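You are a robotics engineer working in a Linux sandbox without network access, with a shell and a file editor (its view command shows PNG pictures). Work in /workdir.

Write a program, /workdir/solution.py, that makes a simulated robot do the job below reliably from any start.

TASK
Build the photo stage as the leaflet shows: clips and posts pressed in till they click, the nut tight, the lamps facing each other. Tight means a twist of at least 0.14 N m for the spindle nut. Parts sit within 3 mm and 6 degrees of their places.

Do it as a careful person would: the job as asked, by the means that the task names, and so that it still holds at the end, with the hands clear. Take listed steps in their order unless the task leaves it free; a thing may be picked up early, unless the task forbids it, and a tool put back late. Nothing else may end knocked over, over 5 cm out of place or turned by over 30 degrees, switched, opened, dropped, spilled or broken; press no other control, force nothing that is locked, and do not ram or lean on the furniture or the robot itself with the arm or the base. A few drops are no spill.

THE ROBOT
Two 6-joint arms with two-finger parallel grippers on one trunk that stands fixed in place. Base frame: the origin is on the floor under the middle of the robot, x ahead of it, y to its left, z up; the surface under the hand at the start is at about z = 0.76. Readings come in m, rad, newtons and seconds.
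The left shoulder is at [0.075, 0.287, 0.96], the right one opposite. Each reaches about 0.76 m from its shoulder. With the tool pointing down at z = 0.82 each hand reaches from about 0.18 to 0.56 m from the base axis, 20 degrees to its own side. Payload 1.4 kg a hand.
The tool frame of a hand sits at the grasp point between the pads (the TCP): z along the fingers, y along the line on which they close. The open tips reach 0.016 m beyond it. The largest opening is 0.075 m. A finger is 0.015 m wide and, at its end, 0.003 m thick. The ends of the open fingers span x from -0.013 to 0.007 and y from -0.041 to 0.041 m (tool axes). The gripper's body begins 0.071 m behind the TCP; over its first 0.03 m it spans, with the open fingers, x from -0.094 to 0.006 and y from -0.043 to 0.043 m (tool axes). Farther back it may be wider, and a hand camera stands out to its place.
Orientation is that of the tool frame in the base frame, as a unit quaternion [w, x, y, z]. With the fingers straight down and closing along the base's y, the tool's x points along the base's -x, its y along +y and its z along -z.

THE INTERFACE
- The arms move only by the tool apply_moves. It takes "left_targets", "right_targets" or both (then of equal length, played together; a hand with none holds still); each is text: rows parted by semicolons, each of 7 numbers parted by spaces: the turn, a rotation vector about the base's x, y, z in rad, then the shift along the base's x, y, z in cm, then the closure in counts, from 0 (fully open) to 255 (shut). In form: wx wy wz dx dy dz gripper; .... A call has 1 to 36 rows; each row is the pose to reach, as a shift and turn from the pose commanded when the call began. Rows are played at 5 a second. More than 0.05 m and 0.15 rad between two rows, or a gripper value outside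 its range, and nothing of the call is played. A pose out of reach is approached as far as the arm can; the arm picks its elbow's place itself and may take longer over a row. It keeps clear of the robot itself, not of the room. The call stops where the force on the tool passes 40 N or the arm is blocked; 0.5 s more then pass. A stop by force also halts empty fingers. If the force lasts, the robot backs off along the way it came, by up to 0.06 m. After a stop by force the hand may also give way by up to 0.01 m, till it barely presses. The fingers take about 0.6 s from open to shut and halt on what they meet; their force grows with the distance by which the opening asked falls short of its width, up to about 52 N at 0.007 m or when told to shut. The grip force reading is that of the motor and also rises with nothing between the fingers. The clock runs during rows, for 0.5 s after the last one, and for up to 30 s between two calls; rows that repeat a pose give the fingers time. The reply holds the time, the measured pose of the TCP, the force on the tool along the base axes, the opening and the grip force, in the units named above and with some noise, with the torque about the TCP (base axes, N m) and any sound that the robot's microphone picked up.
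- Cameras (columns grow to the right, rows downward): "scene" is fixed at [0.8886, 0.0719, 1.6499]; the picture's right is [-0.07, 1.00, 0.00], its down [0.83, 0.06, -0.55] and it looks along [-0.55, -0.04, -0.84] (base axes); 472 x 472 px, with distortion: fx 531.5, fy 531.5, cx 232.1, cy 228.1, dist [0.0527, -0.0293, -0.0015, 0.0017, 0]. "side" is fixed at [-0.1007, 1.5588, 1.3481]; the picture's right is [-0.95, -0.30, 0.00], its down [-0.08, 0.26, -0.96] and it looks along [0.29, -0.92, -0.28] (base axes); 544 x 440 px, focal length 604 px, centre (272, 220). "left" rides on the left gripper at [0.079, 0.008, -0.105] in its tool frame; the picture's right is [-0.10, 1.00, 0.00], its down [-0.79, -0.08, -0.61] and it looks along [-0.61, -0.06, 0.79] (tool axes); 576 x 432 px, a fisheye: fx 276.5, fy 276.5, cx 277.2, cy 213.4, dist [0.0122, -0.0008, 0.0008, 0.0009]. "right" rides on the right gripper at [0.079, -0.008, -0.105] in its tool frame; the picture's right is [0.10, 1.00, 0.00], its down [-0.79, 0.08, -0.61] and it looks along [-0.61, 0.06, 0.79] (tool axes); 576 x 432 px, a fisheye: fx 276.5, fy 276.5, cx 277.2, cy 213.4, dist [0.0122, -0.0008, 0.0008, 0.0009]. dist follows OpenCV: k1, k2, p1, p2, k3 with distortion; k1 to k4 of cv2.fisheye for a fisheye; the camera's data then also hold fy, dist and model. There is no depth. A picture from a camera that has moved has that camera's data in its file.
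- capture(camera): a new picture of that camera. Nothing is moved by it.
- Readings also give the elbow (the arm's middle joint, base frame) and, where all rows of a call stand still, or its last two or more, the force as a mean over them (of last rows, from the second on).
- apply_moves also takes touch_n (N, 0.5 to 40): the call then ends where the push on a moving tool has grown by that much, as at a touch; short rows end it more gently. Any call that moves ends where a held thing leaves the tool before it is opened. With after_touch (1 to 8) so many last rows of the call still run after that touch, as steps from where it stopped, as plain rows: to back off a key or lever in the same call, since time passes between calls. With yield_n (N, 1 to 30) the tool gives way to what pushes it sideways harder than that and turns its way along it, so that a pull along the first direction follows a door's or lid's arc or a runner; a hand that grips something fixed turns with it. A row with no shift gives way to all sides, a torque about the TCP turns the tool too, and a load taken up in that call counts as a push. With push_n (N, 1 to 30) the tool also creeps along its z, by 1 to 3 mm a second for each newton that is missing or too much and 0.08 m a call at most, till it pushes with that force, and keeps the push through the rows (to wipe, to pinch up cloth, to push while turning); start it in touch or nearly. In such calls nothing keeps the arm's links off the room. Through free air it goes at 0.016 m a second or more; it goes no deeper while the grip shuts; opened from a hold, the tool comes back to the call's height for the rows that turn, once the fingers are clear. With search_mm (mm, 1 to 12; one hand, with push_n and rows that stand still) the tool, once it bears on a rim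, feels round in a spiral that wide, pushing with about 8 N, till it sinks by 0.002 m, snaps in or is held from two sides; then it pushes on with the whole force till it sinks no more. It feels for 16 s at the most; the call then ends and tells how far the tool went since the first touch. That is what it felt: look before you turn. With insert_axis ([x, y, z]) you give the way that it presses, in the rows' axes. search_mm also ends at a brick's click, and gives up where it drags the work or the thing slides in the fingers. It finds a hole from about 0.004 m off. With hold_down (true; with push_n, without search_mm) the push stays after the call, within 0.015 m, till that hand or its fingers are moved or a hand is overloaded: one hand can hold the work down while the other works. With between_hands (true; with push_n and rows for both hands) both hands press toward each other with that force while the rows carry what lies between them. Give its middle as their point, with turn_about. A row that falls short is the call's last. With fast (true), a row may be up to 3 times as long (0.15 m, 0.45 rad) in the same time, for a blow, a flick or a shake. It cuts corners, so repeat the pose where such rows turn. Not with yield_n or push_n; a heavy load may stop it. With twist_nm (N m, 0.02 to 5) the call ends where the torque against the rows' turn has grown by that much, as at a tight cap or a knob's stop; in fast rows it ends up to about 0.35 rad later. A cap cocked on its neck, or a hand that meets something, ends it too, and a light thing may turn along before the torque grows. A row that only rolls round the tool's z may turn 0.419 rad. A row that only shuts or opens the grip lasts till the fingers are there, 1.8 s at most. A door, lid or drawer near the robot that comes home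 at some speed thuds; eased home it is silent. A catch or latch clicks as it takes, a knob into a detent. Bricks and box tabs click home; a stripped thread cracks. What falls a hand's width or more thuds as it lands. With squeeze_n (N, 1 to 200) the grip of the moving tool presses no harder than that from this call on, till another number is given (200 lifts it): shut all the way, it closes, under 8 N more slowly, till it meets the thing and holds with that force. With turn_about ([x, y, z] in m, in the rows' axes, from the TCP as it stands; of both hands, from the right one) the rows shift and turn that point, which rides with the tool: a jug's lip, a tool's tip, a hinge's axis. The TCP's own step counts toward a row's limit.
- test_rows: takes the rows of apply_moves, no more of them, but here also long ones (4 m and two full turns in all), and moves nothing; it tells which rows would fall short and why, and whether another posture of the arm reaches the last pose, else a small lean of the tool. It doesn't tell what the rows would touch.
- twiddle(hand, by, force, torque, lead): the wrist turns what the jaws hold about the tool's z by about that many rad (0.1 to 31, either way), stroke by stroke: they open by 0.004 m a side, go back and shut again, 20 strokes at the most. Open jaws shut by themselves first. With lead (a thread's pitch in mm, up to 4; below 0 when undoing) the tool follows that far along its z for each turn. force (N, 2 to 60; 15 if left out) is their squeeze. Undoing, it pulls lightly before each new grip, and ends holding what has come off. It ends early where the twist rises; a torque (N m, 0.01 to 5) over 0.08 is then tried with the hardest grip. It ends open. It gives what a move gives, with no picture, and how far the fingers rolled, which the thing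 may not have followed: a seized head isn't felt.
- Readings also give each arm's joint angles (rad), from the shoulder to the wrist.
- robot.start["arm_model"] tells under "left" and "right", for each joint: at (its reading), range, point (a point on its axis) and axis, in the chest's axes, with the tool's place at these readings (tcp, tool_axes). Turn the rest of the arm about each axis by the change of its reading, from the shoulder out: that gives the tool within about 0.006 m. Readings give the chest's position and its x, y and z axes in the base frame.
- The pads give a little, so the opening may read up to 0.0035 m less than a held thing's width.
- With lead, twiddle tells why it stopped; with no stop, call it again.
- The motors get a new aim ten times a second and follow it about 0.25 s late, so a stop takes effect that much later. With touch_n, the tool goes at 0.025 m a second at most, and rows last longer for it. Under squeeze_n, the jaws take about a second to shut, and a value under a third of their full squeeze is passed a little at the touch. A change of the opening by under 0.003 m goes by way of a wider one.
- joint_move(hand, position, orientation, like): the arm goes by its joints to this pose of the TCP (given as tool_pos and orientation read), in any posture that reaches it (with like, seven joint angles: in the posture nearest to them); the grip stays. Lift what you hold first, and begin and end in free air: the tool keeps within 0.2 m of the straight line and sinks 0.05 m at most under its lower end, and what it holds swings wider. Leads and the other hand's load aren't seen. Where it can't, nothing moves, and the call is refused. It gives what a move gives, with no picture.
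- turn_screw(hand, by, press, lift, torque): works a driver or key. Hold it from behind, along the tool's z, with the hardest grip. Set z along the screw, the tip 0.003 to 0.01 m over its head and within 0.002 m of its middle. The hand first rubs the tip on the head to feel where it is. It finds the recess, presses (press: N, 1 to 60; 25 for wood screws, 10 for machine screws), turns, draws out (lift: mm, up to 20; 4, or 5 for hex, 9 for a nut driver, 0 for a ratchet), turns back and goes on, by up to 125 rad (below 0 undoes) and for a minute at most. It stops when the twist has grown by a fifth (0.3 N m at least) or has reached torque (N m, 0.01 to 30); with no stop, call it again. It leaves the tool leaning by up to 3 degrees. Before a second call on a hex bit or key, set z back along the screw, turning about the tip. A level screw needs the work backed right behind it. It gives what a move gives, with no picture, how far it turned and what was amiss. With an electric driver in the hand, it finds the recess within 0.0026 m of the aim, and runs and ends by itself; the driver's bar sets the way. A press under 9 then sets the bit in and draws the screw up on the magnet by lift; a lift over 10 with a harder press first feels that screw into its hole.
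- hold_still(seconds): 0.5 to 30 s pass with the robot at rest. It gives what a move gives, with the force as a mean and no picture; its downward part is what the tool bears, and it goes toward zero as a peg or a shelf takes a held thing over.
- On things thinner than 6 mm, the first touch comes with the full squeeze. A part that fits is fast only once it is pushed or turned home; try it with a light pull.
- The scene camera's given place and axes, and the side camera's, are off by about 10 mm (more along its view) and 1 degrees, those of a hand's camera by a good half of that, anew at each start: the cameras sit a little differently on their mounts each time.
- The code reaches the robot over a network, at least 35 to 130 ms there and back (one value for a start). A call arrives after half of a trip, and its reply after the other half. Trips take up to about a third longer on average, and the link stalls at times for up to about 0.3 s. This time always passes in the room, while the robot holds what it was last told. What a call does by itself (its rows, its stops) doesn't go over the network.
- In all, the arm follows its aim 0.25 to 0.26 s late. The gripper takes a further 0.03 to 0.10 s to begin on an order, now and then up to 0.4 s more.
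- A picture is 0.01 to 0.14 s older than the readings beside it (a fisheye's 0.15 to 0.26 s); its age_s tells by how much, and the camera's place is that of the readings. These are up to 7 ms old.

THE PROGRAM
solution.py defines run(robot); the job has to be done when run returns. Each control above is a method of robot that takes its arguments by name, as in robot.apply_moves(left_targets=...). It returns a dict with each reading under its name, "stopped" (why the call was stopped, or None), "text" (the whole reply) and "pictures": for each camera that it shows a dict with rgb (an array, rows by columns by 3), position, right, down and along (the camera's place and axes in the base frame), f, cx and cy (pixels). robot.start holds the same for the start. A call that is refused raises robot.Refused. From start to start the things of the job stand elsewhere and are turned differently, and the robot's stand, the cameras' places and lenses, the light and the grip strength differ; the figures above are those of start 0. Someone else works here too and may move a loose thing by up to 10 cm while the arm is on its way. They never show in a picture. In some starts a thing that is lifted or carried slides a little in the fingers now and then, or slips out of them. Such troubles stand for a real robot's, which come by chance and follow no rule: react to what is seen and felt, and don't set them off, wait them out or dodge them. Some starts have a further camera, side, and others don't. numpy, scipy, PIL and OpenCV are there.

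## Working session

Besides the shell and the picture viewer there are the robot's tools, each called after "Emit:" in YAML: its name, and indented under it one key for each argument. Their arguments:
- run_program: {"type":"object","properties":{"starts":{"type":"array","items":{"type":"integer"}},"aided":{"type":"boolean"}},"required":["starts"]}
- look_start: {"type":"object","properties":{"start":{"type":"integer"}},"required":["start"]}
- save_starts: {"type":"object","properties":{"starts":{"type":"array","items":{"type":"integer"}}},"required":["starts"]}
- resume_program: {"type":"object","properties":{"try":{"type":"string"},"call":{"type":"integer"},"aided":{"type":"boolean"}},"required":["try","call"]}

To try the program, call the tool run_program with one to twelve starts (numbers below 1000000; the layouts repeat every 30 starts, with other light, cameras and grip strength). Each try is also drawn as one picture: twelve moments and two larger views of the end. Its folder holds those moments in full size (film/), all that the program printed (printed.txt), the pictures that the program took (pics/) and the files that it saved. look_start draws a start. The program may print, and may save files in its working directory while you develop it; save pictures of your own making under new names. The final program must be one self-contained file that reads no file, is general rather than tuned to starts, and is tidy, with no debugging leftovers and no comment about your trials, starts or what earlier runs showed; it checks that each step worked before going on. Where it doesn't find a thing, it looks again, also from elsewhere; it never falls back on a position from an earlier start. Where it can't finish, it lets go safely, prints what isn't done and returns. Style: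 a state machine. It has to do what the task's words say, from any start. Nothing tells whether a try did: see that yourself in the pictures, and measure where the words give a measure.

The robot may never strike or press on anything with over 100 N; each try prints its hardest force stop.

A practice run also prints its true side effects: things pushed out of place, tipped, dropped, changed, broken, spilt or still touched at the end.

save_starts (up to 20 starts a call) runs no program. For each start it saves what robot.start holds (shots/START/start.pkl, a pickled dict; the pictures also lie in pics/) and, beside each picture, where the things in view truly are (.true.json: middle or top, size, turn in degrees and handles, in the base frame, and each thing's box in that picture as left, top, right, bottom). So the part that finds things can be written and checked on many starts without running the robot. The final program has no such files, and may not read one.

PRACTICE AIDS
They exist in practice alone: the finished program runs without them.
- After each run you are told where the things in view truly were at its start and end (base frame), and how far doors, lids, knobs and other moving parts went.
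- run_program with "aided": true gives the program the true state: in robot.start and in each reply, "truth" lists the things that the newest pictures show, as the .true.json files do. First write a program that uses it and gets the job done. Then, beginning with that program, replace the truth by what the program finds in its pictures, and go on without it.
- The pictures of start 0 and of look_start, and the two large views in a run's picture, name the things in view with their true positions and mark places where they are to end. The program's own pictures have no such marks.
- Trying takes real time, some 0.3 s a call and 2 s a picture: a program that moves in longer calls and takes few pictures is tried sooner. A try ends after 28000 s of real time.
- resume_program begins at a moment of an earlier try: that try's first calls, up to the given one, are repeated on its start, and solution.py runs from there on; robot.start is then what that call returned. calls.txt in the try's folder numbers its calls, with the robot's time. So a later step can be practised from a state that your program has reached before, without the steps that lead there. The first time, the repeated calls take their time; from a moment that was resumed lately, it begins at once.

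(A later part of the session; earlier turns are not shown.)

```bash
cd /workdir && cat src/world.py src/find.py src/room.py src/seats.py
```

```text
# ---------------------------------------------------------------- what is known of the arms and the things
# One Kalman filter holds each arm's errors and each thing's pose. An arm's errors are: joint offsets,
# give under load, play, shift and tilt of its foot, the camera's mount, and a rest that changes as it moves.

OFFSETS, GIVE, PLAY, FOOT, MOUNT, REST = (slice(a, b) for a, b in zip((0, 6, 12, 18, 23, 29), (6, 12, 18, 23, 29, 35)))
ARM_ERRORS = np.r_[[0] * 6, 1, 2, 2, 7, 7, 7, -3, -1.6, -0.5, -2, -3.3, -4.6, [0] * 17] / 1000
ARM_SPREAD = np.r_[[35] * 6, 1, 1.5, 1.5, 4, 4, 4, [2] * 6, 15, 15, 8, 8, 8, 6, 6, 6, 5, 5, 5,
                   2.5, 2.5, 2.5, 0.6, 0.6, 0.6] / 1000


def camera_mount(hand):
    s = SIDE[hand]
    u, _, vt = np.linalg.svd(np.array([[-0.0975 * s, 0.9952, 0], [-0.7868, -0.0770 * s, -0.6123],
                                       [-0.6093, -0.0597 * s, 0.7907]]).T)
    return pose(u @ vt, [0.079, 0.0077 * s, -0.1046])


MOUNTS = {hand: camera_mount(hand) for hand in HANDS}


class Thing:
    """A thing of some kind; T is its pose on its parent, which is the room (None), a hand or another thing."""

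    def __init__(self, name, k):
        self.name, self.kind, self.k, self.solids = name, KINDS[name], k, KINDS[name].solids
        self.parent, self.T, self.found = None, np.eye(4), False


class World:
    def __init__(self, arms):
        self.arms, self.things = arms, []
        self.k = {hand: np.arange(35) + 35 * i for i, hand in enumerate(HANDS)}
        self.errors = {hand: ARM_ERRORS.copy() for hand in HANDS}
        self.P = np.diag(np.tile(ARM_SPREAD, 2) ** 2)
        self.seen_at = {hand: arms[hand].q for hand in HANDS}

    def add(self, name):
        n = len(self.P)
        self.P = np.pad(self.P, (0, 6))
        self.things.append(Thing(name, np.arange(n, n + 6)))
        return self.things[-1]

    def put(self, thing, parent, T, cov):
        """Notes where a thing is, and forgets what was known of its pose."""
        thing.parent, thing.T, thing.found = parent, T, True
        self.P[thing.k], self.P[:, thing.k] = 0, 0
        self.P[np.ix_(thing.k, thing.k)] = cov

    def loosen(self, thing, cov):
        self.P[np.ix_(thing.k, thing.k)] += cov

    def foot(self, hand, x):
        return nudged(pose(None, shoulder(hand)), np.r_[x[FOOT][:2], 0, x[FOOT][2:]]) @ pose(None, -shoulder(hand))

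    def tool(self, hand, e=0):
        """The true pose of a tool, as far as it is known; e is added to the arm's errors."""
        arm, x = self.arms[hand], self.errors[hand] + e
        angles = arm.q + x[OFFSETS] + x[GIVE] * arm.load + x[PLAY] * arm.play
        return nudged(self.foot(hand, x) @ forward(hand, angles), x[REST])

    def rough_tool(self, hand, q):
        x = self.errors[hand]
        return self.foot(hand, x) @ forward(hand, q + x[OFFSETS])

    def joints_for(self, hand, T, exact=True):
        """The readings at which a tool truly has the pose T, or None."""
        x = self.errors[hand]
        angles = inverse(hand, inv(self.foot(hand, x)) @ nudged(T, -x[REST]))
        if angles is None:
            return None
        q = angles - x[OFFSETS]
        return q - x[GIVE] * weight_torque(hand, q) - x[PLAY] * self.arms[hand].play if exact else q

    def pose(self, who, e=None):
        """Pose in the room of a hand or a thing; e is added to the state."""
        if who is None:
            return np.eye(4)
        if who in HANDS:
            return self.tool(who, 0 if e is None else e[self.k[who]])
        return self.pose(who.parent, e) @ (who.T if e is None else nudged(who.T, e[who.k]))

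    def mount(self, hand, e=None):
        return nudged(MOUNTS[hand], self.errors[hand][MOUNT] + (0 if e is None else e[self.k[hand][MOUNT]]))

    def camera(self, hand, e=None):
        return self.pose(hand, e) @ self.mount(hand, e)

    def states_of(self, who):
        return [] if who is None else list(self.k[who]) if who in HANDS else list(who.k) + self.states_of(who.parent)

    def slopes(self, function, *whom):
        """How a pose, given as a function of the state, moves with the states of hands and things."""
        H, T = np.zeros((6, len(self.P))), function(None)
        for k in set(sum((self.states_of(who) for who in whom), [])):
            e = np.zeros(len(self.P))
            e[k] = 1e-5
            H[:, k] = offset(function(e), T) / 1e-5
        return H

    def sight(self, hand, thing):
        """How a thing would seem to move before a hand's camera with the states."""
        cam = self.camera(hand)
        return self.slopes(lambda e: cam @ inv(self.camera(hand, e)) @ self.pose(thing, e), hand, thing)

    def age(self):
        """Lets each arm's rest error fade with the way that the arm has gone."""
        for hand, arm in self.arms.items():
            keep, k = np.exp(-np.linalg.norm(arm.q - self.seen_at[hand]) / 0.6), self.k[hand][REST]
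            self.errors[hand][REST] *= keep
            self.P[k] *= keep
            self.P[:, k] *= keep
            self.P[k, k] += (1 - keep ** 2) * ARM_SPREAD[REST] ** 2
            self.seen_at[hand] = arm.q

    def learn(self, H, info, pull, noise):
        """Takes in a measurement of H times the state, given by its information and its pull."""
        damp = np.linalg.inv(np.eye(len(info)) + info @ noise)
        info, pull = damp @ info, damp @ pull
        cross = self.P @ H.T
        gain = cross @ np.linalg.inv(np.eye(len(info)) + info @ H @ cross)
        e = gain @ pull
        self.P -= gain @ info @ cross.T
        self.P = (self.P + self.P.T) / 2
        for hand in HANDS:
            self.errors[hand] += e[self.k[hand]]
        for thing in self.things:
            thing.T = nudged(thing.T, e[thing.k])

    def bodies(self, but=None):
        """All that could hide a thing from a camera."""
        hands = [(finger_solids(round(arm.width * 1000)), self.pose(hand)) for hand, arm in self.arms.items()]
        return hands + [(t.solids, self.pose(t)) for t in self.things if t.found and t is not but]

    def match(self, view, thing, start=None, search=True, wider=0):
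        """Fits a thing's outline to a picture near where it is thought to be."""
        H = self.sight(view.hand, thing)
        cov = 2 * H @ self.P @ H.T + spread(0.3, 0.3, 0.4, 0.4) + wider
        match = fit(view, self.camera(view.hand), thing.solids, self.pose(thing), cov, self.bodies(thing),
                    start, search)
        match.H = H
        return match

    def believe(self, view, thing, match):
        """Takes in a match; blur makes a thing's size, and so its distance, the less sure the smaller it is."""
        ray = match.T[:3, 3] - self.camera(view.hand)[:3, 3]
        pixels = np.ptp(match.line.at(match.T)[0], axis=0).max() / 2 + 1
        noise = np.diag(np.r_[[0.1 / pixels] * 3, [0.1 * np.linalg.norm(ray) / view.f[0]] * 3] ** 2)
        noise[3:, 3:] += np.outer(ray, ray) * (0.25 / pixels) ** 2
        self.learn(match.H, match.info, match.pull, noise)

    def check_mount(self, view):
        """Learns how a camera sits from the open fingers in its picture."""
        hand = view.hand
        cam = self.mount(hand)
        H = self.slopes(lambda e: cam @ inv(self.mount(hand, e)), hand)
        match = fit(view, cam, self.arms[hand].width, np.eye(4), 2 * H @ self.P @ H.T + spread(0.1, 0.1, 0.3, 0.3),
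                    outline=FingerOutline)
        if match.quality > 0.8:
            self.learn(H, match.info, match.pull, spread(0.05, 0.05, 0.1, 0.1))
        return match.quality > 0.8


# ---------------------------------------------------------------- finding things in pictures

def socket_spots(view):
    """Pixels of dark holes within bright, colourless rims, the clearest first."""
    grey = view.img.min(2)
    spots = []
    for size in (7, 13, 25):
        shut = cv2.morphologyEx(grey, cv2.MORPH_CLOSE, cv2.getStructuringElement(cv2.MORPH_ELLIPSE, (size, size)))
        opened = cv2.morphologyEx(shut, cv2.MORPH_OPEN, np.ones((2 * size + 5, 2 * size + 5), np.uint8))
        holes = ((shut - grey > 0.4 * shut) & (shut > 1.25 * opened + 12)).astype(np.uint8)
        n, labels, stats, centres = cv2.connectedComponentsWithStats(holes)
        for i in range(1, n):
            x, y, w, h, area = stats[i]
            if area < max(4, 0.5 * w * h) or max(w, h) > 2.2 * size or not view.inside(centres[i], 6):
                continue
            a = np.linspace(0, 2 * np.pi, 16, endpoint=False)
            ring = np.c_[np.cos(a) * (w + 1), np.sin(a) * (h + 1)] / 2
            cuts = view.sample(centres[i] + np.linspace(0.9, 3.2, 14)[:, None, None] * ring, grey)
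            rim, ground = cuts[:9].max(0), cuts[7:].min(0)
            clear = np.percentile((rim - np.maximum(ground, grey[labels == i].min())) / (rim + 10), 20)
            if clear > 0.15:
                spots.append((clear, centres[i]))
    kept = []
    for _, uv in sorted(spots, key=lambda spot: -spot[0]):
        if all(np.linalg.norm(uv - other) > 6 for other in kept):
            kept.append(uv)
    return np.array(kept[:14]).reshape(-1, 2)


def base_guesses(view, cam):
    """Poses of the base at which three or four of its sockets lie on spots, the best first."""
    uv = socket_spots(view)
    uv = uv[(view.bearing(uv) @ cam[2, :3]) < -0.2]
    at = view.on_level(uv, BASE_TOP, cam)[:, :2] @ [1, 1j]
    marks = np.array(POST_SOCKETS + CLIP_SOCKETS) @ [0.001, 0.001j]
    guesses = {}
    for i, j in itertools.permutations(range(len(at)), 2):
        for a, b in itertools.combinations(range(4), 2):
            turn = (at[j] - at[i]) / (marks[b] - marks[a])
            miss = np.abs(at[i] + turn * (marks[:, None] - marks[a]) - at)
            hit, nearest = miss.min(1) < 0.02, miss.argmin(1)
            if abs(np.log(abs(turn))) < 0.25 and hit.sum() >= 3:
                centre = at[i] - turn * marks[a]
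                T = pose(rz(np.angle(turn)), [centre.real, centre.imag, BASE_TOP])
                guesses[tuple(np.where(hit, nearest, -1))] = T
    ranked = []
    for pairs, T0 in guesses.items():
        pairs, T = np.array(pairs), T0
        P, goal = np.c_[marks.real, marks.imag, np.zeros(4)][pairs >= 0], uv[pairs[pairs >= 0]]
        prior = np.linalg.inv(spread(3, 20, 50, 20))
        for _ in range(5):
            now = view.project(apply(T, P), cam).ravel()
            J = np.array([view.project(apply(nudged(T, e), P), cam).ravel() - now for e in np.eye(6) * 1e-5]).T / 1e-5
            T = nudged(T, np.linalg.solve(J.T @ J + prior, J.T @ (goal.ravel() - now) - prior @ offset(T, T0)))
        cost = ((view.project(apply(T, P), cam) - goal) ** 2).sum() + offset(T, T0) @ prior @ offset(T, T0)
        ranked.append((cost - 10 * len(P), T))
    return [T for _, T in sorted(ranked, key=lambda guess: guess[0])[:4]]


# ---------------------------------------------------------------- keeping clear

STAND = [box('black', (-90, 158), (-450, 450), (790, 860))] + [Disc('black', 48, 860, 1000, (60, y)) for y in (-300, 300)]
RAISE = np.array([0, -1.0, 0, 1.0, 0, 0])


@functools.lru_cache(None)
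def hand_balls(hand, width):
    """Balls (x, y, z, radius) that fill a hand, in its tool frame; the width is in mm."""
    balls = []
    for z in (16, 12, 8, 3, -3, -10, -18, -27, -37, -48, -60, -70):
        back, thick = max(-6 - (16 - z) * 0.885, -80), np.interp(z, (-70, -44, -14, 16), (27, 21, 8.5, 2.8))
        for x in np.linspace(back, 6.3, int((6.3 - back) / (6 + (16 - z) / 11)) + 1):
            balls += [(x, s * (width / 2 + y), z, 0) for s in (-1, 1) for y in (0, thick)]
    balls += [(x, y, -80, 11) for x in np.linspace(-85, -3, 6) for y in np.linspace(-37, 37, 6)]
    balls += [(-44, 0, z, 33) for z in (-110, -138, -166)] + [(x, 0, -116, 10) for x in range(-5, 75, 15)]
    balls.append((86, 8 * SIDE[hand], -114, 22))
    return np.array(balls) / 1000


def moved(T, balls):
    return np.c_[apply(T, balls[:, :3]), balls[:, 3]]


def balls_gap(A, B):
    return (cdist(A[:, :3], B[:, :3]) - A[:, 3:] - B[:, 3]).min()


def arm_balls(hand, q):
    """Balls along the wrist and the forearm, then five along the upper arm."""
    P, axes, _ = chain(hand, q)
    links = [[P[4] + 0.04 * axes[4], (P[3] + P[4]) / 2], np.linspace(P[3], P[2], 6)[:-1], np.linspace(P[2], P[1], 6)[:-1]]
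    return np.c_[np.concatenate(links), np.full(12, 0.036)]


class Room:
    """What one hand has to keep clear of, as things stand now; "but" leaves things out."""

    def __init__(self, world, hand, but=(), other=True):
        self.world, self.hand = world, hand
        bodies = [(STAND, np.eye(4))]
        bodies += [(t.solids, world.pose(t)) for t in world.things if t.found and t.parent != hand and t not in but]
        self.solids = [(s, inv(T)) for solids, T in bodies for s in solids if s.thick]
        self.middles = np.array([apply(inv(T), s.middle) for s, T in self.solids])
        self.sizes = np.array([s.size for s, _ in self.solids])
        self.load = [np.pad(apply(t.T, t.kind.skin), ((0, 0), (0, 1))) for t in world.things
                     if t.found and t.parent == hand and t not in but]
        self.other = None
        if other:
            mate = world.arms[OTHER[hand]]
            self.other = self.balls(mate.hand, mate.q, world.tool(mate.hand), mate.width)

    def balls(self, hand, q, T, width, load=()):
        return np.concatenate([moved(T, b) for b in [hand_balls(hand, round(width * 1000))] + list(load)]
                              + [arm_balls(hand, q)])

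    def clearance(self, q, width, T=None, far=0.03):
        """The least gap between the hand with its load and anything else, up to far."""
        T = self.world.rough_tool(self.hand, q) if T is None else T
        balls = self.balls(self.hand, q, T, width, self.load)
        P, r = balls[:-5, :3], balls[:-5, 3]
        least = min(far, (P[:, 2] - r).min() - TABLE, balls_gap(balls[:-12], balls[-5:]))
        near = cdist(self.middles, P) - r - self.sizes[:, None] < least
        for i in np.flatnonzero(near.any(1)):
            solid, into = self.solids[i]
            least = min(least, (solid.depth(apply(into, P[near[i]])) - r[near[i]]).min())
        if self.other is not None and balls_gap(balls[::4], self.other[::4]) < 0.1:
            least = min(least, balls_gap(balls, self.other) - 0.003)
        return least

    def passable(self, a, b, width, margin):
        n = int(np.abs((b - a) * [0.6, 0.6, 0.5, 0.3, 0.25, 0.15]).sum() / 0.02) + 2
        order = sorted(range(1, n), key=lambda i: -(i & -i))
        return all(self.clearance(a + (b - a) * i / n, width) >= margin for i in order)

    def route(self, a, b, width):
        """Corners of a free way between two sets of joint angles, or None."""
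        margin = min(0.02, 0.8 * self.clearance(a, width), 0.8 * self.clearance(b, width))
        margin = margin if margin > 0 else 1.3 * margin - 0.001

        def free(p, q):
            return leeway(q) > -0.03 and self.clearance(q, width) >= margin and self.passable(p, q, width, margin)

        if free(a, b):
            return [a, b]
        trees = [[[q]] + [[q, q + i * RAISE] for i in (0.15, 0.35, 0.6) if free(q, q + i * RAISE)] for q in (a, b)]
        for first, last in sorted(itertools.product(*trees), key=lambda ends: ends[1][-1][3] + ends[0][-1][3]):
            if free(first[-1], last[-1]):
                return first + last[::-1]
        rng = np.random.default_rng(0)
        for i in range(500):
            tree, others = trees[i % 2], trees[1 - i % 2]
            branch = tree[rng.integers(len(tree))]
            q = branch[-1] + rng.choice([0.1, 0.2, 0.4]) * (rng.normal(0, 1, 6) + 0.4 * RAISE)
            if leeway(q) > 0.03 and free(branch[-1], q):
                tree.append(branch + [q])
                other = min(others, key=lambda way: np.abs(way[-1] - q)[:5].sum())
                if free(q, other[-1]):
                    way = (tree[-1] + other[::-1])[::1 - 2 * (i % 2)]
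                    for k in range(len(way) - 2, 0, -1):
                        if free(way[k - 1], way[k + 1]):
                            del way[k]
                    return way
        return None


def viewpoints(world, hand, target, near, far, count=150, leans=(-0.5, 0.7), aside=0.2, seed=0):
    """Joint angles and tool poses from which a hand's camera has a point in the free part of its picture."""
    rng = np.random.default_rng(seed)
    out = np.arctan2(*(target - shoulder(hand))[1::-1])
    for _ in range(count):
        R = tool_pose((0, 0, 0), out + rng.uniform(-1.8, 1.8), rng.uniform(*leans))[:3, :3] @ rx(rng.uniform(-0.4, 0.4))
        ray = R @ unit([-rng.uniform(0.12, 0.36), rng.uniform(-aside, aside), 1])
        T = pose(R, target - ray * rng.uniform(near, far) - R @ MOUNTS[hand][:3, 3])
        q = world.joints_for(hand, T, False)
        if leeway(q) > 0.08:
            yield q, T


# ---------------------------------------------------------------- the job, as the leaflet shows it

class Step:
    """A part and its seat: the step whose part carries it (else the base), its pose there (mm, degrees),
    how far it slides in, from how high over that it is lined up, and how it is made fast."""

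    def __init__(self, title, name, host, point, yaw, entry, hover=14, fix=None):
        self.title, self.name, self.host, self.fix = title, name, host, fix
        self.seat = pose(rz(np.radians(yaw)), np.array(point) / 1000)
        self.entry, self.hover = entry / 1000, hover / 1000
        self.thing, self.done = None, False


def leaflet_steps():
    steps = [Step('bearing ring', 'ring', None, SPINDLE + (0,), 0, 36.6),
             Step('platter', 'platter', None, SPINDLE + (10,), 0, 26.6),
             Step('spindle nut', 'nut', None, SPINDLE + (27,), 0, 9.6, fix='screw'),
             Step('plinth', 'plinth', None, SPINDLE + (15,), 0, 12, 24)]
    posts = [Step(side + ' post', 'post', None, at + (-13,), 0, 13, fix='click') for side, at in zip(HANDS, POST_SOCKETS)]
    clips = [Step(side + ' clip', 'clip', None, at + (-11,), 90, 11, fix='click') for side, at in zip(HANDS, CLIP_SOCKETS)]
    lamps = [Step(side + ' lamp', 'lamp', post, (0, 0, 73.3), -90 * SIDE[side], 11.7) for side, post in zip(HANDS, posts)]
    filters = [Step(name + ' filter', name, lamp, (13.6, 0, 2.9), 0, 33.1) for name, lamp in zip(('orange', 'blue'), lamps)]
    backdrop = Step('backdrop', 'backdrop', None, (CLIP_SOCKETS[0][0], 0, 5.8), 90, 17.2)
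    return steps + posts + clips + lamps + filters + [backdrop]
```

```bash
cd /workdir && cat src/plan.py src/body.py src/survey.py
```

```text
# ---------------------------------------------------------------- choosing grasps

SIDE_GAP = 0.007
LIFT = 0.045
Option = collections.namedtuple('Option', 'cost hand grasp pose')
Plan = collections.namedtuple('Plan', 'take way then')


class Grasp:
    """A pose of the tool on a part, the point between the pads, and the part's width there."""

    def __init__(self, T, point, width, cost=0.0, flat=False):
        self.T, self.point, self.width, self.cost, self.flat = T, point, width, cost, flat
        self.opening = min(OPENING, width + 2 * SIDE_GAP)


def hand_gap(hand, T, width, P):
    """How far some points are from a hand at the pose T."""
    P = apply(inv(T), P)
    return min(s.depth(P).min() for s in finger_solids(round(width * 1000)))


def hand_points(hand, T, width):
    balls = hand_balls(hand, round(width * 1000))
    return apply(T, balls[balls[:, 3] == 0, :3])


@functools.lru_cache(None)
def grasps_of(name):
    kind, grasps = KINDS[name], []
    for hold in kind.holds:
        frame = {'x': rz(np.pi / 2), 'y': np.eye(3), 'z': rx(np.pi / 2)}[hold.axis]
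        flips = (0, np.pi) if len(kind.turns) == 1 or hold.axis == 'z' else (0,)
        for lean, flip in itertools.product(np.radians(np.arange(-180, 180, 6) + 2), flips):
            R = frame @ rz(flip) @ ry(-lean) @ DOWN
            T = pose(R, hold.point - hold.depth * R[:, 2])
            if hold.floor is not None:
                if abs(lean) > 0.85:
                    continue
                T[2, 3] += hold.floor - apply(T, [(-0.006, 0, 0.016), (0.0063, 0, 0.016)])[:, 2].min()
            P = hand_points('left', T, hold.width + 0.002)
            palm = finger_solids(0)[2].depth(apply(inv(T), kind.skin)).min()
            if palm > 0.01 and min(s.depth(P).min() for s in kind.solids if s.thick) > 0:
                grasps.append(Grasp(T, apply(T, hold.depth * UP), hold.width, hold.cost, hold.floor is not None))
    return grasps


def hands_gap(giver, A, a, taker, B, b):
    """The gap between two hands with these poses and openings."""
    if balls_gap(*(moved(T, balls[balls[:, 3] > 0]) for T, balls in
                   ((A, hand_balls(giver, 0)), (B, hand_balls(taker, 0))))) < 0.006:
        return 0.0
    return min(hand_gap(giver, A, a, hand_points(taker, B, b)), hand_gap(taker, B, b, hand_points(giver, A, a)))


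def backed(T, d):
    return T @ pose(None, -d * UP)


class Planner:
    """Finds how to bring a thing to a pose: straight, by way of the board, or from hand to hand."""

    def __init__(self, world, thing, board):
        self.world, self.thing, self.board, self.kind = world, thing, board, thing.kind
        self.rooms = {hand: Room(world, hand, but=[thing], other=False) for hand in HANDS}
        self.held = thing.parent in HANDS
        self.stances = {}

    def effort(self, hand, grasp, P, rise, slack):
        T = P @ grasp.T
        if T[2, 2] > 0.2:
            return np.inf
        least = leeway(self.world.joints_for(hand, T, False))
        if least >= slack:
            least = min(least, 0.03 + leeway(self.world.joints_for(hand, shifted(T, rise * UP), False)))
        return np.inf if least < slack else 4 * max(0, 0.25 - least) + (1 + T[2, 2])

    def squeeze(self, hand, grasp, P, rise, need):
        """A cost for how little room an open hand has on its way down to a grasp."""
        least = 0.008
        for h in (0.0025, 0.02, rise):
            T = shifted(P @ grasp.T, h * UP)
            gap_here = self.rooms[hand].clearance(self.world.joints_for(hand, T, False), grasp.opening, T, 0.008)
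            if gap_here < need:
                return np.inf
            least = min(least, gap_here + 0.004 * (grasp.flat and h < 0.01))
        return 100 * (0.008 - least)

    def best(self, hand, grasp, goals, rise, bound=np.inf, easy=False):
        """The cheapest of some (cost, pose) goals for one grasp, or None."""
        slack, need = (0.0, 0.0005) if easy else (0.03, 0.002)
        found = None
        efforts = [(cost + self.effort(hand, grasp, P, rise, slack), i) for i, (cost, P) in enumerate(goals)]
        for cost, i in sorted(efforts):
            if cost >= bound:
                break
            cost += self.squeeze(hand, grasp, goals[i][1], rise, need)
            if cost < bound:
                bound, found = cost, Option(cost, hand, grasp, goals[i][1])
        return found

    def options(self, goals, rise):
        """All grasps that serve at one of the goals, the cheapest first."""
        found = [self.best(hand, grasp, goals, rise) for hand in HANDS for grasp in grasps_of(self.thing.name)]
        return sorted((o._replace(cost=o.cost + o.grasp.cost) for o in found if o), key=lambda o: o.cost)

    def alike(self, P, cost=0.0):
        return [(cost, P @ turn) for turn in self.kind.turns]

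    def straight(self, starts, goals, rise):
        bound, found = np.inf, None
        for start in starts:
            end = self.best(start.hand, start.grasp, goals, rise, bound - start.cost, self.held)
            if end:
                bound, found = start.cost + end.cost, (start, end)
        return found

    def spots(self, count=5):
        """Free places on the board, within reach of both hands where that can be."""
        B, size = self.world.pose(self.board), self.kind.size
        room = self.rooms['left']
        places = apply(B, [(x, y, 0) for x in np.arange(-0.135, 0.14, 0.015) for y in np.arange(-0.29, 0.3, 0.015)])
        inside = (np.abs(apply(inv(B), places)[:, :2]) < np.array([0.155, 0.315]) - size).all(1)
        free = np.min([s.depth(apply(into, places + 0.005 * UP)) for s, into in room.solids
                       if s is not self.board.solids[0]], axis=0) - size
        far = np.max([np.abs(np.linalg.norm((places - shoulder(h))[:, :2], axis=1) - 0.36) for h in HANDS], axis=0)
        costs = np.where(inside & (free > 0.008), 6 * far + 25 * np.maximum(0.04 - free, 0), np.inf)
        chosen = []
        for i in np.argsort(costs):
            if costs[i] < np.inf and len(chosen) < count and all(np.linalg.norm(places[i] - p) > 0.05 for p in chosen):
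                chosen.append(places[i])
        return chosen

    def layings(self, rest):
        """Poses in which the thing could be put down in one way of lying."""
        upright = abs(rest[2, 2]) > 0.9
        yaws = np.arange(0, 2 * np.pi / (len(self.kind.turns) if upright else 1) - 0.01, np.pi / 9)
        return [pose(rz(yaw), spot) @ rest for spot in self.spots() for yaw in yaws]

    def stops(self, rest, ends):
        """Where the thing could be put down so that one of the ending grasps can take it from there."""
        goals = []
        for P in self.layings(rest):
            bound = np.inf
            for end in ends[:30]:
                again = self.best(end.hand, end.grasp, self.alike(P), LIFT, bound - end.cost)
                bound = end.cost + again.cost if again else bound
            goals += self.alike(P, bound) if bound < np.inf else []
        return goals

    def meeting(self, start, taker, grasp):
        """Where in the air the thing could be while both hands hold it."""
        giver, world = start.hand, self.world
        if giver not in self.stances:
            rng, self.stances[giver] = np.random.default_rng(0), []
            for _ in range(2500):
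                T = tool_pose(rng.uniform((0.3, -0.1, 0.95), (0.48, 0.1, 1.1)),
                              -SIDE[giver] * rng.uniform(-0.6, 2.2), rng.uniform(-0.3, 1.9))
                T[:3, :3] = T[:3, :3] @ rz(rng.uniform(-1.8, 1.8))
                qs = [world.joints_for(giver, backed(T, d), False) for d in (0, 0.04)]
                if min(map(leeway, qs)) > 0.12:
                    self.stances[giver].append((min(map(leeway, qs)), qs[0], T))
        found, across = [], inv(start.grasp.T) @ grasp.T
        for least, q, T in self.stances[giver]:
            other = world.joints_for(taker, T @ across, False)
            if leeway(other) > 0.1:
                least = min(least, leeway(other), leeway(world.joints_for(taker, backed(T @ across, 0.05), False)))
                found += [(min(least, 0.35) - 0.3 * T[2, 3], len(found), q, T, other)] if least > 0.1 else []
        for _, _, q, T, other in sorted(found, reverse=True)[:25]:
            room, P = self.rooms[giver], T @ inv(start.grasp.T)
            mine, theirs = room.balls(giver, q, T, 0.02), room.balls(taker, other, T @ across, 0.02)
            if (min(balls_gap(mine[-12:], theirs), balls_gap(theirs[-12:], mine)) > 0.02
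                    and apply(P, self.kind.skin)[:, 2].min() > 0.92 and room.clearance(q, 0.02, T) > 0.025
                    and self.rooms[taker].clearance(other, 0.02, T @ across) > 0.025):
                return P
        return None

    def through_air(self, starts, ends):
        need = 0.002 if self.held else 0.004
        pairs = []
        for start, turn in itertools.product(starts, self.kind.turns[::2 if self.kind.round else 1]):
            for end in ends:
                along = start.grasp.T[:3, 2] @ turn[:3, :3] @ end.grasp.T[:3, 2]
                if end.hand != start.hand and along < 0.35:
                    pairs.append((start.cost + end.cost + max(along, -0.4), len(pairs), start, end, turn))
        searches = 0
        for _, _, start, end, turn in sorted(pairs)[:6000]:
            a, b = start.grasp, Grasp(turn @ end.grasp.T, apply(turn, end.grasp.point), end.grasp.width)
            if all(hands_gap(start.hand, backed(a.T, da), wa, end.hand, backed(b.T, db), wb) > need for da, wa, db, wb in
                   ((0, a.width, 0, b.opening), (0, a.opening, 0, b.width), (0, a.width, 0.012, b.opening),
                    (0.012, a.opening, 0, b.width))):
                P, searches = self.meeting(start, end.hand, b), searches + 1
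                if P is not None:
                    return start, Option(end.cost, end.hand, b, P)
                if searches > 120:
                    break
        return None

    def plan(self, goal, rise, grasp=None, allowed=None):
        """The next grasp and what to do with it; grasp is the present one where the thing is held."""
        thing, now = self.thing, self.world.pose(self.thing)
        starts = [Option(0.0, thing.parent, grasp, now)] if self.held else self.options(self.alike(now), LIFT)
        goals = self.alike(goal)
        fit_to_end = [s for s in starts if allowed is None or allowed(s)]
        found = self.straight(fit_to_end, goals, rise)
        if found:
            return Plan(found[0], 'seat', found[1])
        ends = [e for e in self.options(goals, rise) if allowed is None or allowed(e)]
        if not starts or not ends:
            raise Trouble('the %s or its place is out of reach' % thing.name)
        stands = [rest for rest in self.kind.rests if rest[2, 2] > 0.9]
        stops = self.stops(stands[0], ends) if stands else []
        found = self.straight(starts, stops, LIFT)
        if found:
            return Plan(found[0], 'board', found[1])
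        found = self.through_air(starts, ends) or stops and self.through_air(starts, self.options(stops[::5], LIFT))
        if found:
            return Plan(found[0], 'air', found[1])
        rng = np.random.default_rng(int(1e6 * abs(now[0, 3])))
        anywhere = [goal for rest in self.kind.rests for P in self.layings(rest)
                    for goal in self.alike(P, rng.uniform(0, 2) - rest[2, 2])]
        found = self.straight(starts[:12], anywhere, LIFT)
        if found:
            return Plan(found[0], 'board', found[1])
        raise Trouble('no way to bring the %s to its place' % thing.name)


# ---------------------------------------------------------------- moving and looking

def park_pose(hand):
    return tool_pose([0.28, 0.47 * SIDE[hand], 1.05], 0.6 * SIDE[hand], 0.4)


class Body:
    """The robot with what it knows: free moves, exact moves and pictures."""

    def __init__(self, robot):
        self.robot = robot
        self.arms = {hand: Arm(robot, hand) for hand in HANDS}
        self.world = World(self.arms)

    def joints_for(self, hand, T):
        q = self.world.joints_for(hand, T)
        if leeway(q) < -0.04:
            raise Trouble('out of reach of the %s hand' % hand)
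        return q

    def travel(self, hand, q, width=None, but=(), polite=True):
        """Goes to joint angles by a free way, opening to a width; politely, the other hand first makes room."""
        arm, grip = self.arms[hand], None if width is None else counts(width)
        width = max(arm.width, width or 0)
        if polite:
            self.make_room(hand, [q])
        for _ in range(4):
            if not arm.sure:
                arm.anchor()
            way = Room(self.world, hand, but).route(arm.q, q, width)
            if way is None and polite:
                self.park(OTHER[hand])
                way = Room(self.world, hand, but).route(arm.q, q, width)
            if way is None:
                raise Trouble('no free way for the %s hand' % hand)
            goals = []
            for a, b in zip(way, way[1:]):
                sweep = np.abs((b - a) * [0.5, 0.5, 0.45, 0.25, 0.2, 0.2]).max()
                n = int(sweep / 0.026) + 2
                goals += [a + (b - a) * (0.5 - 0.5 * np.cos(np.pi * (i + 1) / n)) for i in range(n)]
            done = arm.follow(goals, grip)
            self.world.age()
            if done:
                return
        raise Trouble('the %s hand was stopped on its way' % hand)

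    def travel_to(self, hand, T, width=None, but=(), polite=True):
        self.travel(hand, self.joints_for(hand, T), width, but, polite)

    def park(self, hand):
        if gap(self.world.tool(hand), park_pose(hand))[0] > 0.05:
            self.travel_to(hand, park_pose(hand), polite=False)

    def make_room(self, hand, postures):
        """Parks the other hand if it is near any of these postures."""
        room = Room(self.world, hand)
        if any(balls_gap(room.balls(hand, q, self.world.rough_tool(hand, q), OPENING, room.load), room.other) < 0.04
               for q in postures):
            self.park(OTHER[hand])

    def glide(self, hand, T, step=0.012):
        """Moves a tool along a straight line."""
        arm = self.arms[hand]
        if not arm.sure:
            arm.anchor()
        start = self.world.tool(hand)
        far, turn = gap(start, T)
        n = int(max(far / step, turn / 0.06)) + 2
        done = arm.follow([self.joints_for(hand, between(start, T, 0.5 - 0.5 * np.cos(np.pi * (i + 1) / n)))
                           for i in range(n)])
        self.world.age()
        return done

    def lift(self, hand, height):
        """Raises a tool straight up, by less where the arm is too short."""
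        T = self.world.tool(hand)
        for h in np.arange(height, 0.004, -0.005):
            if leeway(self.world.joints_for(hand, shifted(T, h * UP))) > -0.02:
                return self.glide(hand, shifted(T, h * UP), 0.009)
        return False

    def miss(self, hand, T, point):
        """The nudge that would take a tool to the pose T, about a point that rides with it."""
        return offset(T @ pose(None, point), self.world.tool(hand) @ pose(None, point))

    def slopes(self, hand, point):
        q = self.arms[hand].q + self.world.errors[hand][OFFSETS]
        return jacobian(hand, q, apply(forward(hand, q), point))

    def line_up(self, hand, T, point, within, turn_matters=True):
        """Sets the other joints so that a dip of the shoulder brings the tool to T; gives the miss that is left."""
        arm = self.arms[hand]
        weights = 1 / np.array([0.025, 0.025, 0.012 if turn_matters else 0.2, within, within, within])
        arm.ease()
        for attempt in range(10):
            e, J = self.miss(hand, T, point), self.slopes(hand, point)
            left = e - J[:, 1] * e[5] / J[5, 1]
            size = np.linalg.norm(left * weights)
            if size < 1.1 + 0.06 * attempt or attempt == 9:
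                break
            best = None
            for joints in itertools.product((0, 1), (1,), (0, 1), (0, 1), (0, 1), (0, 1)):
                k = np.flatnonzero(joints)
                A = (J * weights[:, None])[:, k]
                dq = np.zeros(6)
                dq[k] = np.linalg.lstsq(A, e * weights, rcond=None)[0]
                cost = np.linalg.norm(A @ dq[k] - e * weights) + np.dot(joints, [0.7, 0, 1.0, 0.25, 0.15, 0.1])
                if sum(joints) > 1 and (best is None or cost < best[0]):
                    best = cost, dq, np.array(joints, bool) & (np.arange(6) != 1)
            _, dq, joints = best
            sinks = -(J[5] * joints) @ dq
            if sinks > 0.002 and -e[5] - sinks < 0.009:
                arm.dip(sinks / J[5, 1], 0.01)
            if not arm.swing(arm.q + dq, joints):
                raise Trouble('the %s hand was stopped' % hand)
        self.world.age()
        return np.linalg.norm(left[3:])

    def dip(self, hand, depth, point=(0, 0, 0)):
        """Lowers a point on the shoulder's arc (or raises it, for a depth below zero)."""
        lever = -self.slopes(hand, point)[5, 1]
        return self.arms[hand].dip(depth / lever, 0.003 / lever)

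    def push(self, hand, point, force, travel=0.0, wiggle=0.0, rows=5):
        """Presses a point down with a force and along some way, while the wrist may wiggle it."""
        arm, J, T = self.arms[hand], self.slopes(hand, point), self.world.tool(hand)
        ends = [self.world.joints_for(hand, shifted(T, -d * UP)) for d in (0, max(travel, 0.001))]
        way = np.zeros(6) if ends[0] is None or ends[1] is None else (ends[1] - ends[0]) / max(travel, 0.001)
        ahead, back = arm.band(arm.q)
        goal = arm.q + np.where(way > 0, ahead, -back) * np.minimum(np.abs(way), 1) - J[5] * force / STIFFNESS
        aims = []
        for i in range(1, rows + 1):
            phase, fade = i * np.pi / 3, min(1, i / 2, (rows - i) / 3)
            shake = wiggle * fade * np.array([0, 0, 0, 0.02 * np.cos(phase), 0.016 * np.sin(phase), 0.016 * np.cos(phase / 2)])
            aims.append(arm.aim + (goal - arm.aim) * min(1, i / 3) + way * travel * min(1, i / (rows - 1)) + shake)
        return arm.send(aims)

    def look(self, hand):
        arm = self.arms[hand]
        for _ in range(4):
            before = arm.q
            arm.rest(1)
            if np.abs(arm.q - before).max() < 0.0025:
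                break
        self.world.age()
        view = View(self.robot.capture(camera=hand)['pictures'][hand])
        view.hand = hand
        return view


# ---------------------------------------------------------------- getting one's bearings

class Surveyor(Body):
    """Learns the arms' errors from pictures of the base, and finds things."""

    def __init__(self, robot):
        super().__init__(robot)
        self.base, self.board = self.world.add('base'), self.world.add('board')
        self.shots = []

    def calibrate_mount(self, hand):
        for lean, y in ((1.0, 0.25), (1.2, 0.4), (0.8, 0.15), (1.4, 0.3)):
            self.travel_to(hand, tool_pose([0.42, y * SIDE[hand], 1.1], 0, lean))
            if self.world.check_mount(self.look(hand)):
                return
        raise Trouble('the %s camera does not show its fingers' % hand)

    def sight_base(self, view, searching):
        """Takes in the base from a picture; searching, also where it is far from where it was thought to be."""
        world, base, cam = self.world, self.base, self.world.camera(view.hand)
        matches = [world.match(view, base)] if base.found else []
        if searching and not any(m.quality > 0.75 for m in matches):
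            for T in base_guesses(view, cam):
                guess = fit(view, cam, base.solids, T, spread(2, 1, 3, 5), world.bodies(base))
                if guess.quality > 0.6 and not base.found:
                    yaw = np.arctan2(guess.T[1, 0], guess.T[0, 0])
                    world.put(base, None, pose(rz(yaw), np.r_[guess.T[:2, 3], BASE_TOP]), spread(0.05, 10, 50, 0.3))
                if guess.quality > 0.6:
                    matches.append(world.match(view, base, guess.T, False))
        best = max(matches, key=lambda m: m.quality, default=None)
        if best is None or best.quality < 0.6 or best.count < 60:
            return False
        world.believe(view, base, best)
        return True

    def shoot(self, hand):
        """A picture that is kept, with the arm's state, to be gone over again."""
        view = self.look(hand)
        self.shots.append((view, {h: copy.copy(arm) for h, arm in self.arms.items()}))
        return view

    def overlook(self, hand, target):
        """Goes high over a place, to look down on it as steeply as may be."""
        room = Room(self.world, hand)
        views = [(unit(target - (T @ MOUNTS[hand])[:3, 3])[2] + 0.1 * abs(q[5]), q)
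                 for q, T in viewpoints(self.world, hand, target, 0.33, 0.42, 500, (-0.1, 0.7)) if T[2, 3] > 0.96]
        for _, q in sorted(views, key=lambda view: view[0]):
            if room.clearance(q, OPENING, far=0.05) > 0.04:
                return self.travel(hand, q)
        raise Trouble('no view for the %s hand' % hand)

    def calibrate(self, hand, count=7):
        world, taken = self.world, []
        for x, y in ((0.47, 0.1), (0.47, -0.05), (0.47, 0.25), (0.35, 0.1), (0.58, 0.1)):
            self.overlook(hand, world.pose(self.base)[:3, 3] if self.base.found and x == 0.47 and y == 0.1
                          else np.array([x, y, BASE_TOP]))
            if self.sight_base(self.shoot(hand), True):
                taken.append(self.arms[hand].q)
                break
        else:
            raise Trouble('the base is not to be seen')
        room = Room(world, hand)
        choices = [q for q, T in viewpoints(world, hand, world.pose(self.base)[:3, 3], 0.24, 0.36, 400)
                   if T[2, 3] > 0.94 and T[0, 3] < world.pose(self.base)[0, 3] + 0.03
                   and room.clearance(q, OPENING, far=0.05) > 0.04]
        tried = list(taken)
        while len(taken) < count and len(tried) < 2 * count and choices:
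            apart = cdist(np.array(choices) * [2, 1.5, 1.5, 1, 1, 0.5], np.array(tried) * [2, 1.5, 1.5, 1, 1, 0.5])
            tried.append(choices.pop(apart.min(1).argmax()))
            self.travel(hand, tried[-1])
            if self.sight_base(self.shoot(hand), True):
                taken.append(tried[-1])
        if len(taken) < 4:
            raise Trouble('too few pictures of the base')

    def review(self):
        """Goes over the kept pictures again, now that the errors are roughly known."""
        world, now = self.world, dict(self.arms)
        for hand in HANDS:
            k = np.delete(world.k[hand], MOUNT)
            world.P[k], world.P[:, k] = 0, 0
            world.P[k, k] = (np.delete(ARM_SPREAD, MOUNT) * 0.7) ** 2
        world.put(self.base, None, self.base.T, spread(0.05, 1, 5, 0.3))
        for view, arms in self.shots:
            self.arms.update(arms)
            world.age()
            self.sight_base(view, True)
        self.arms.update(now)
        world.age()
```

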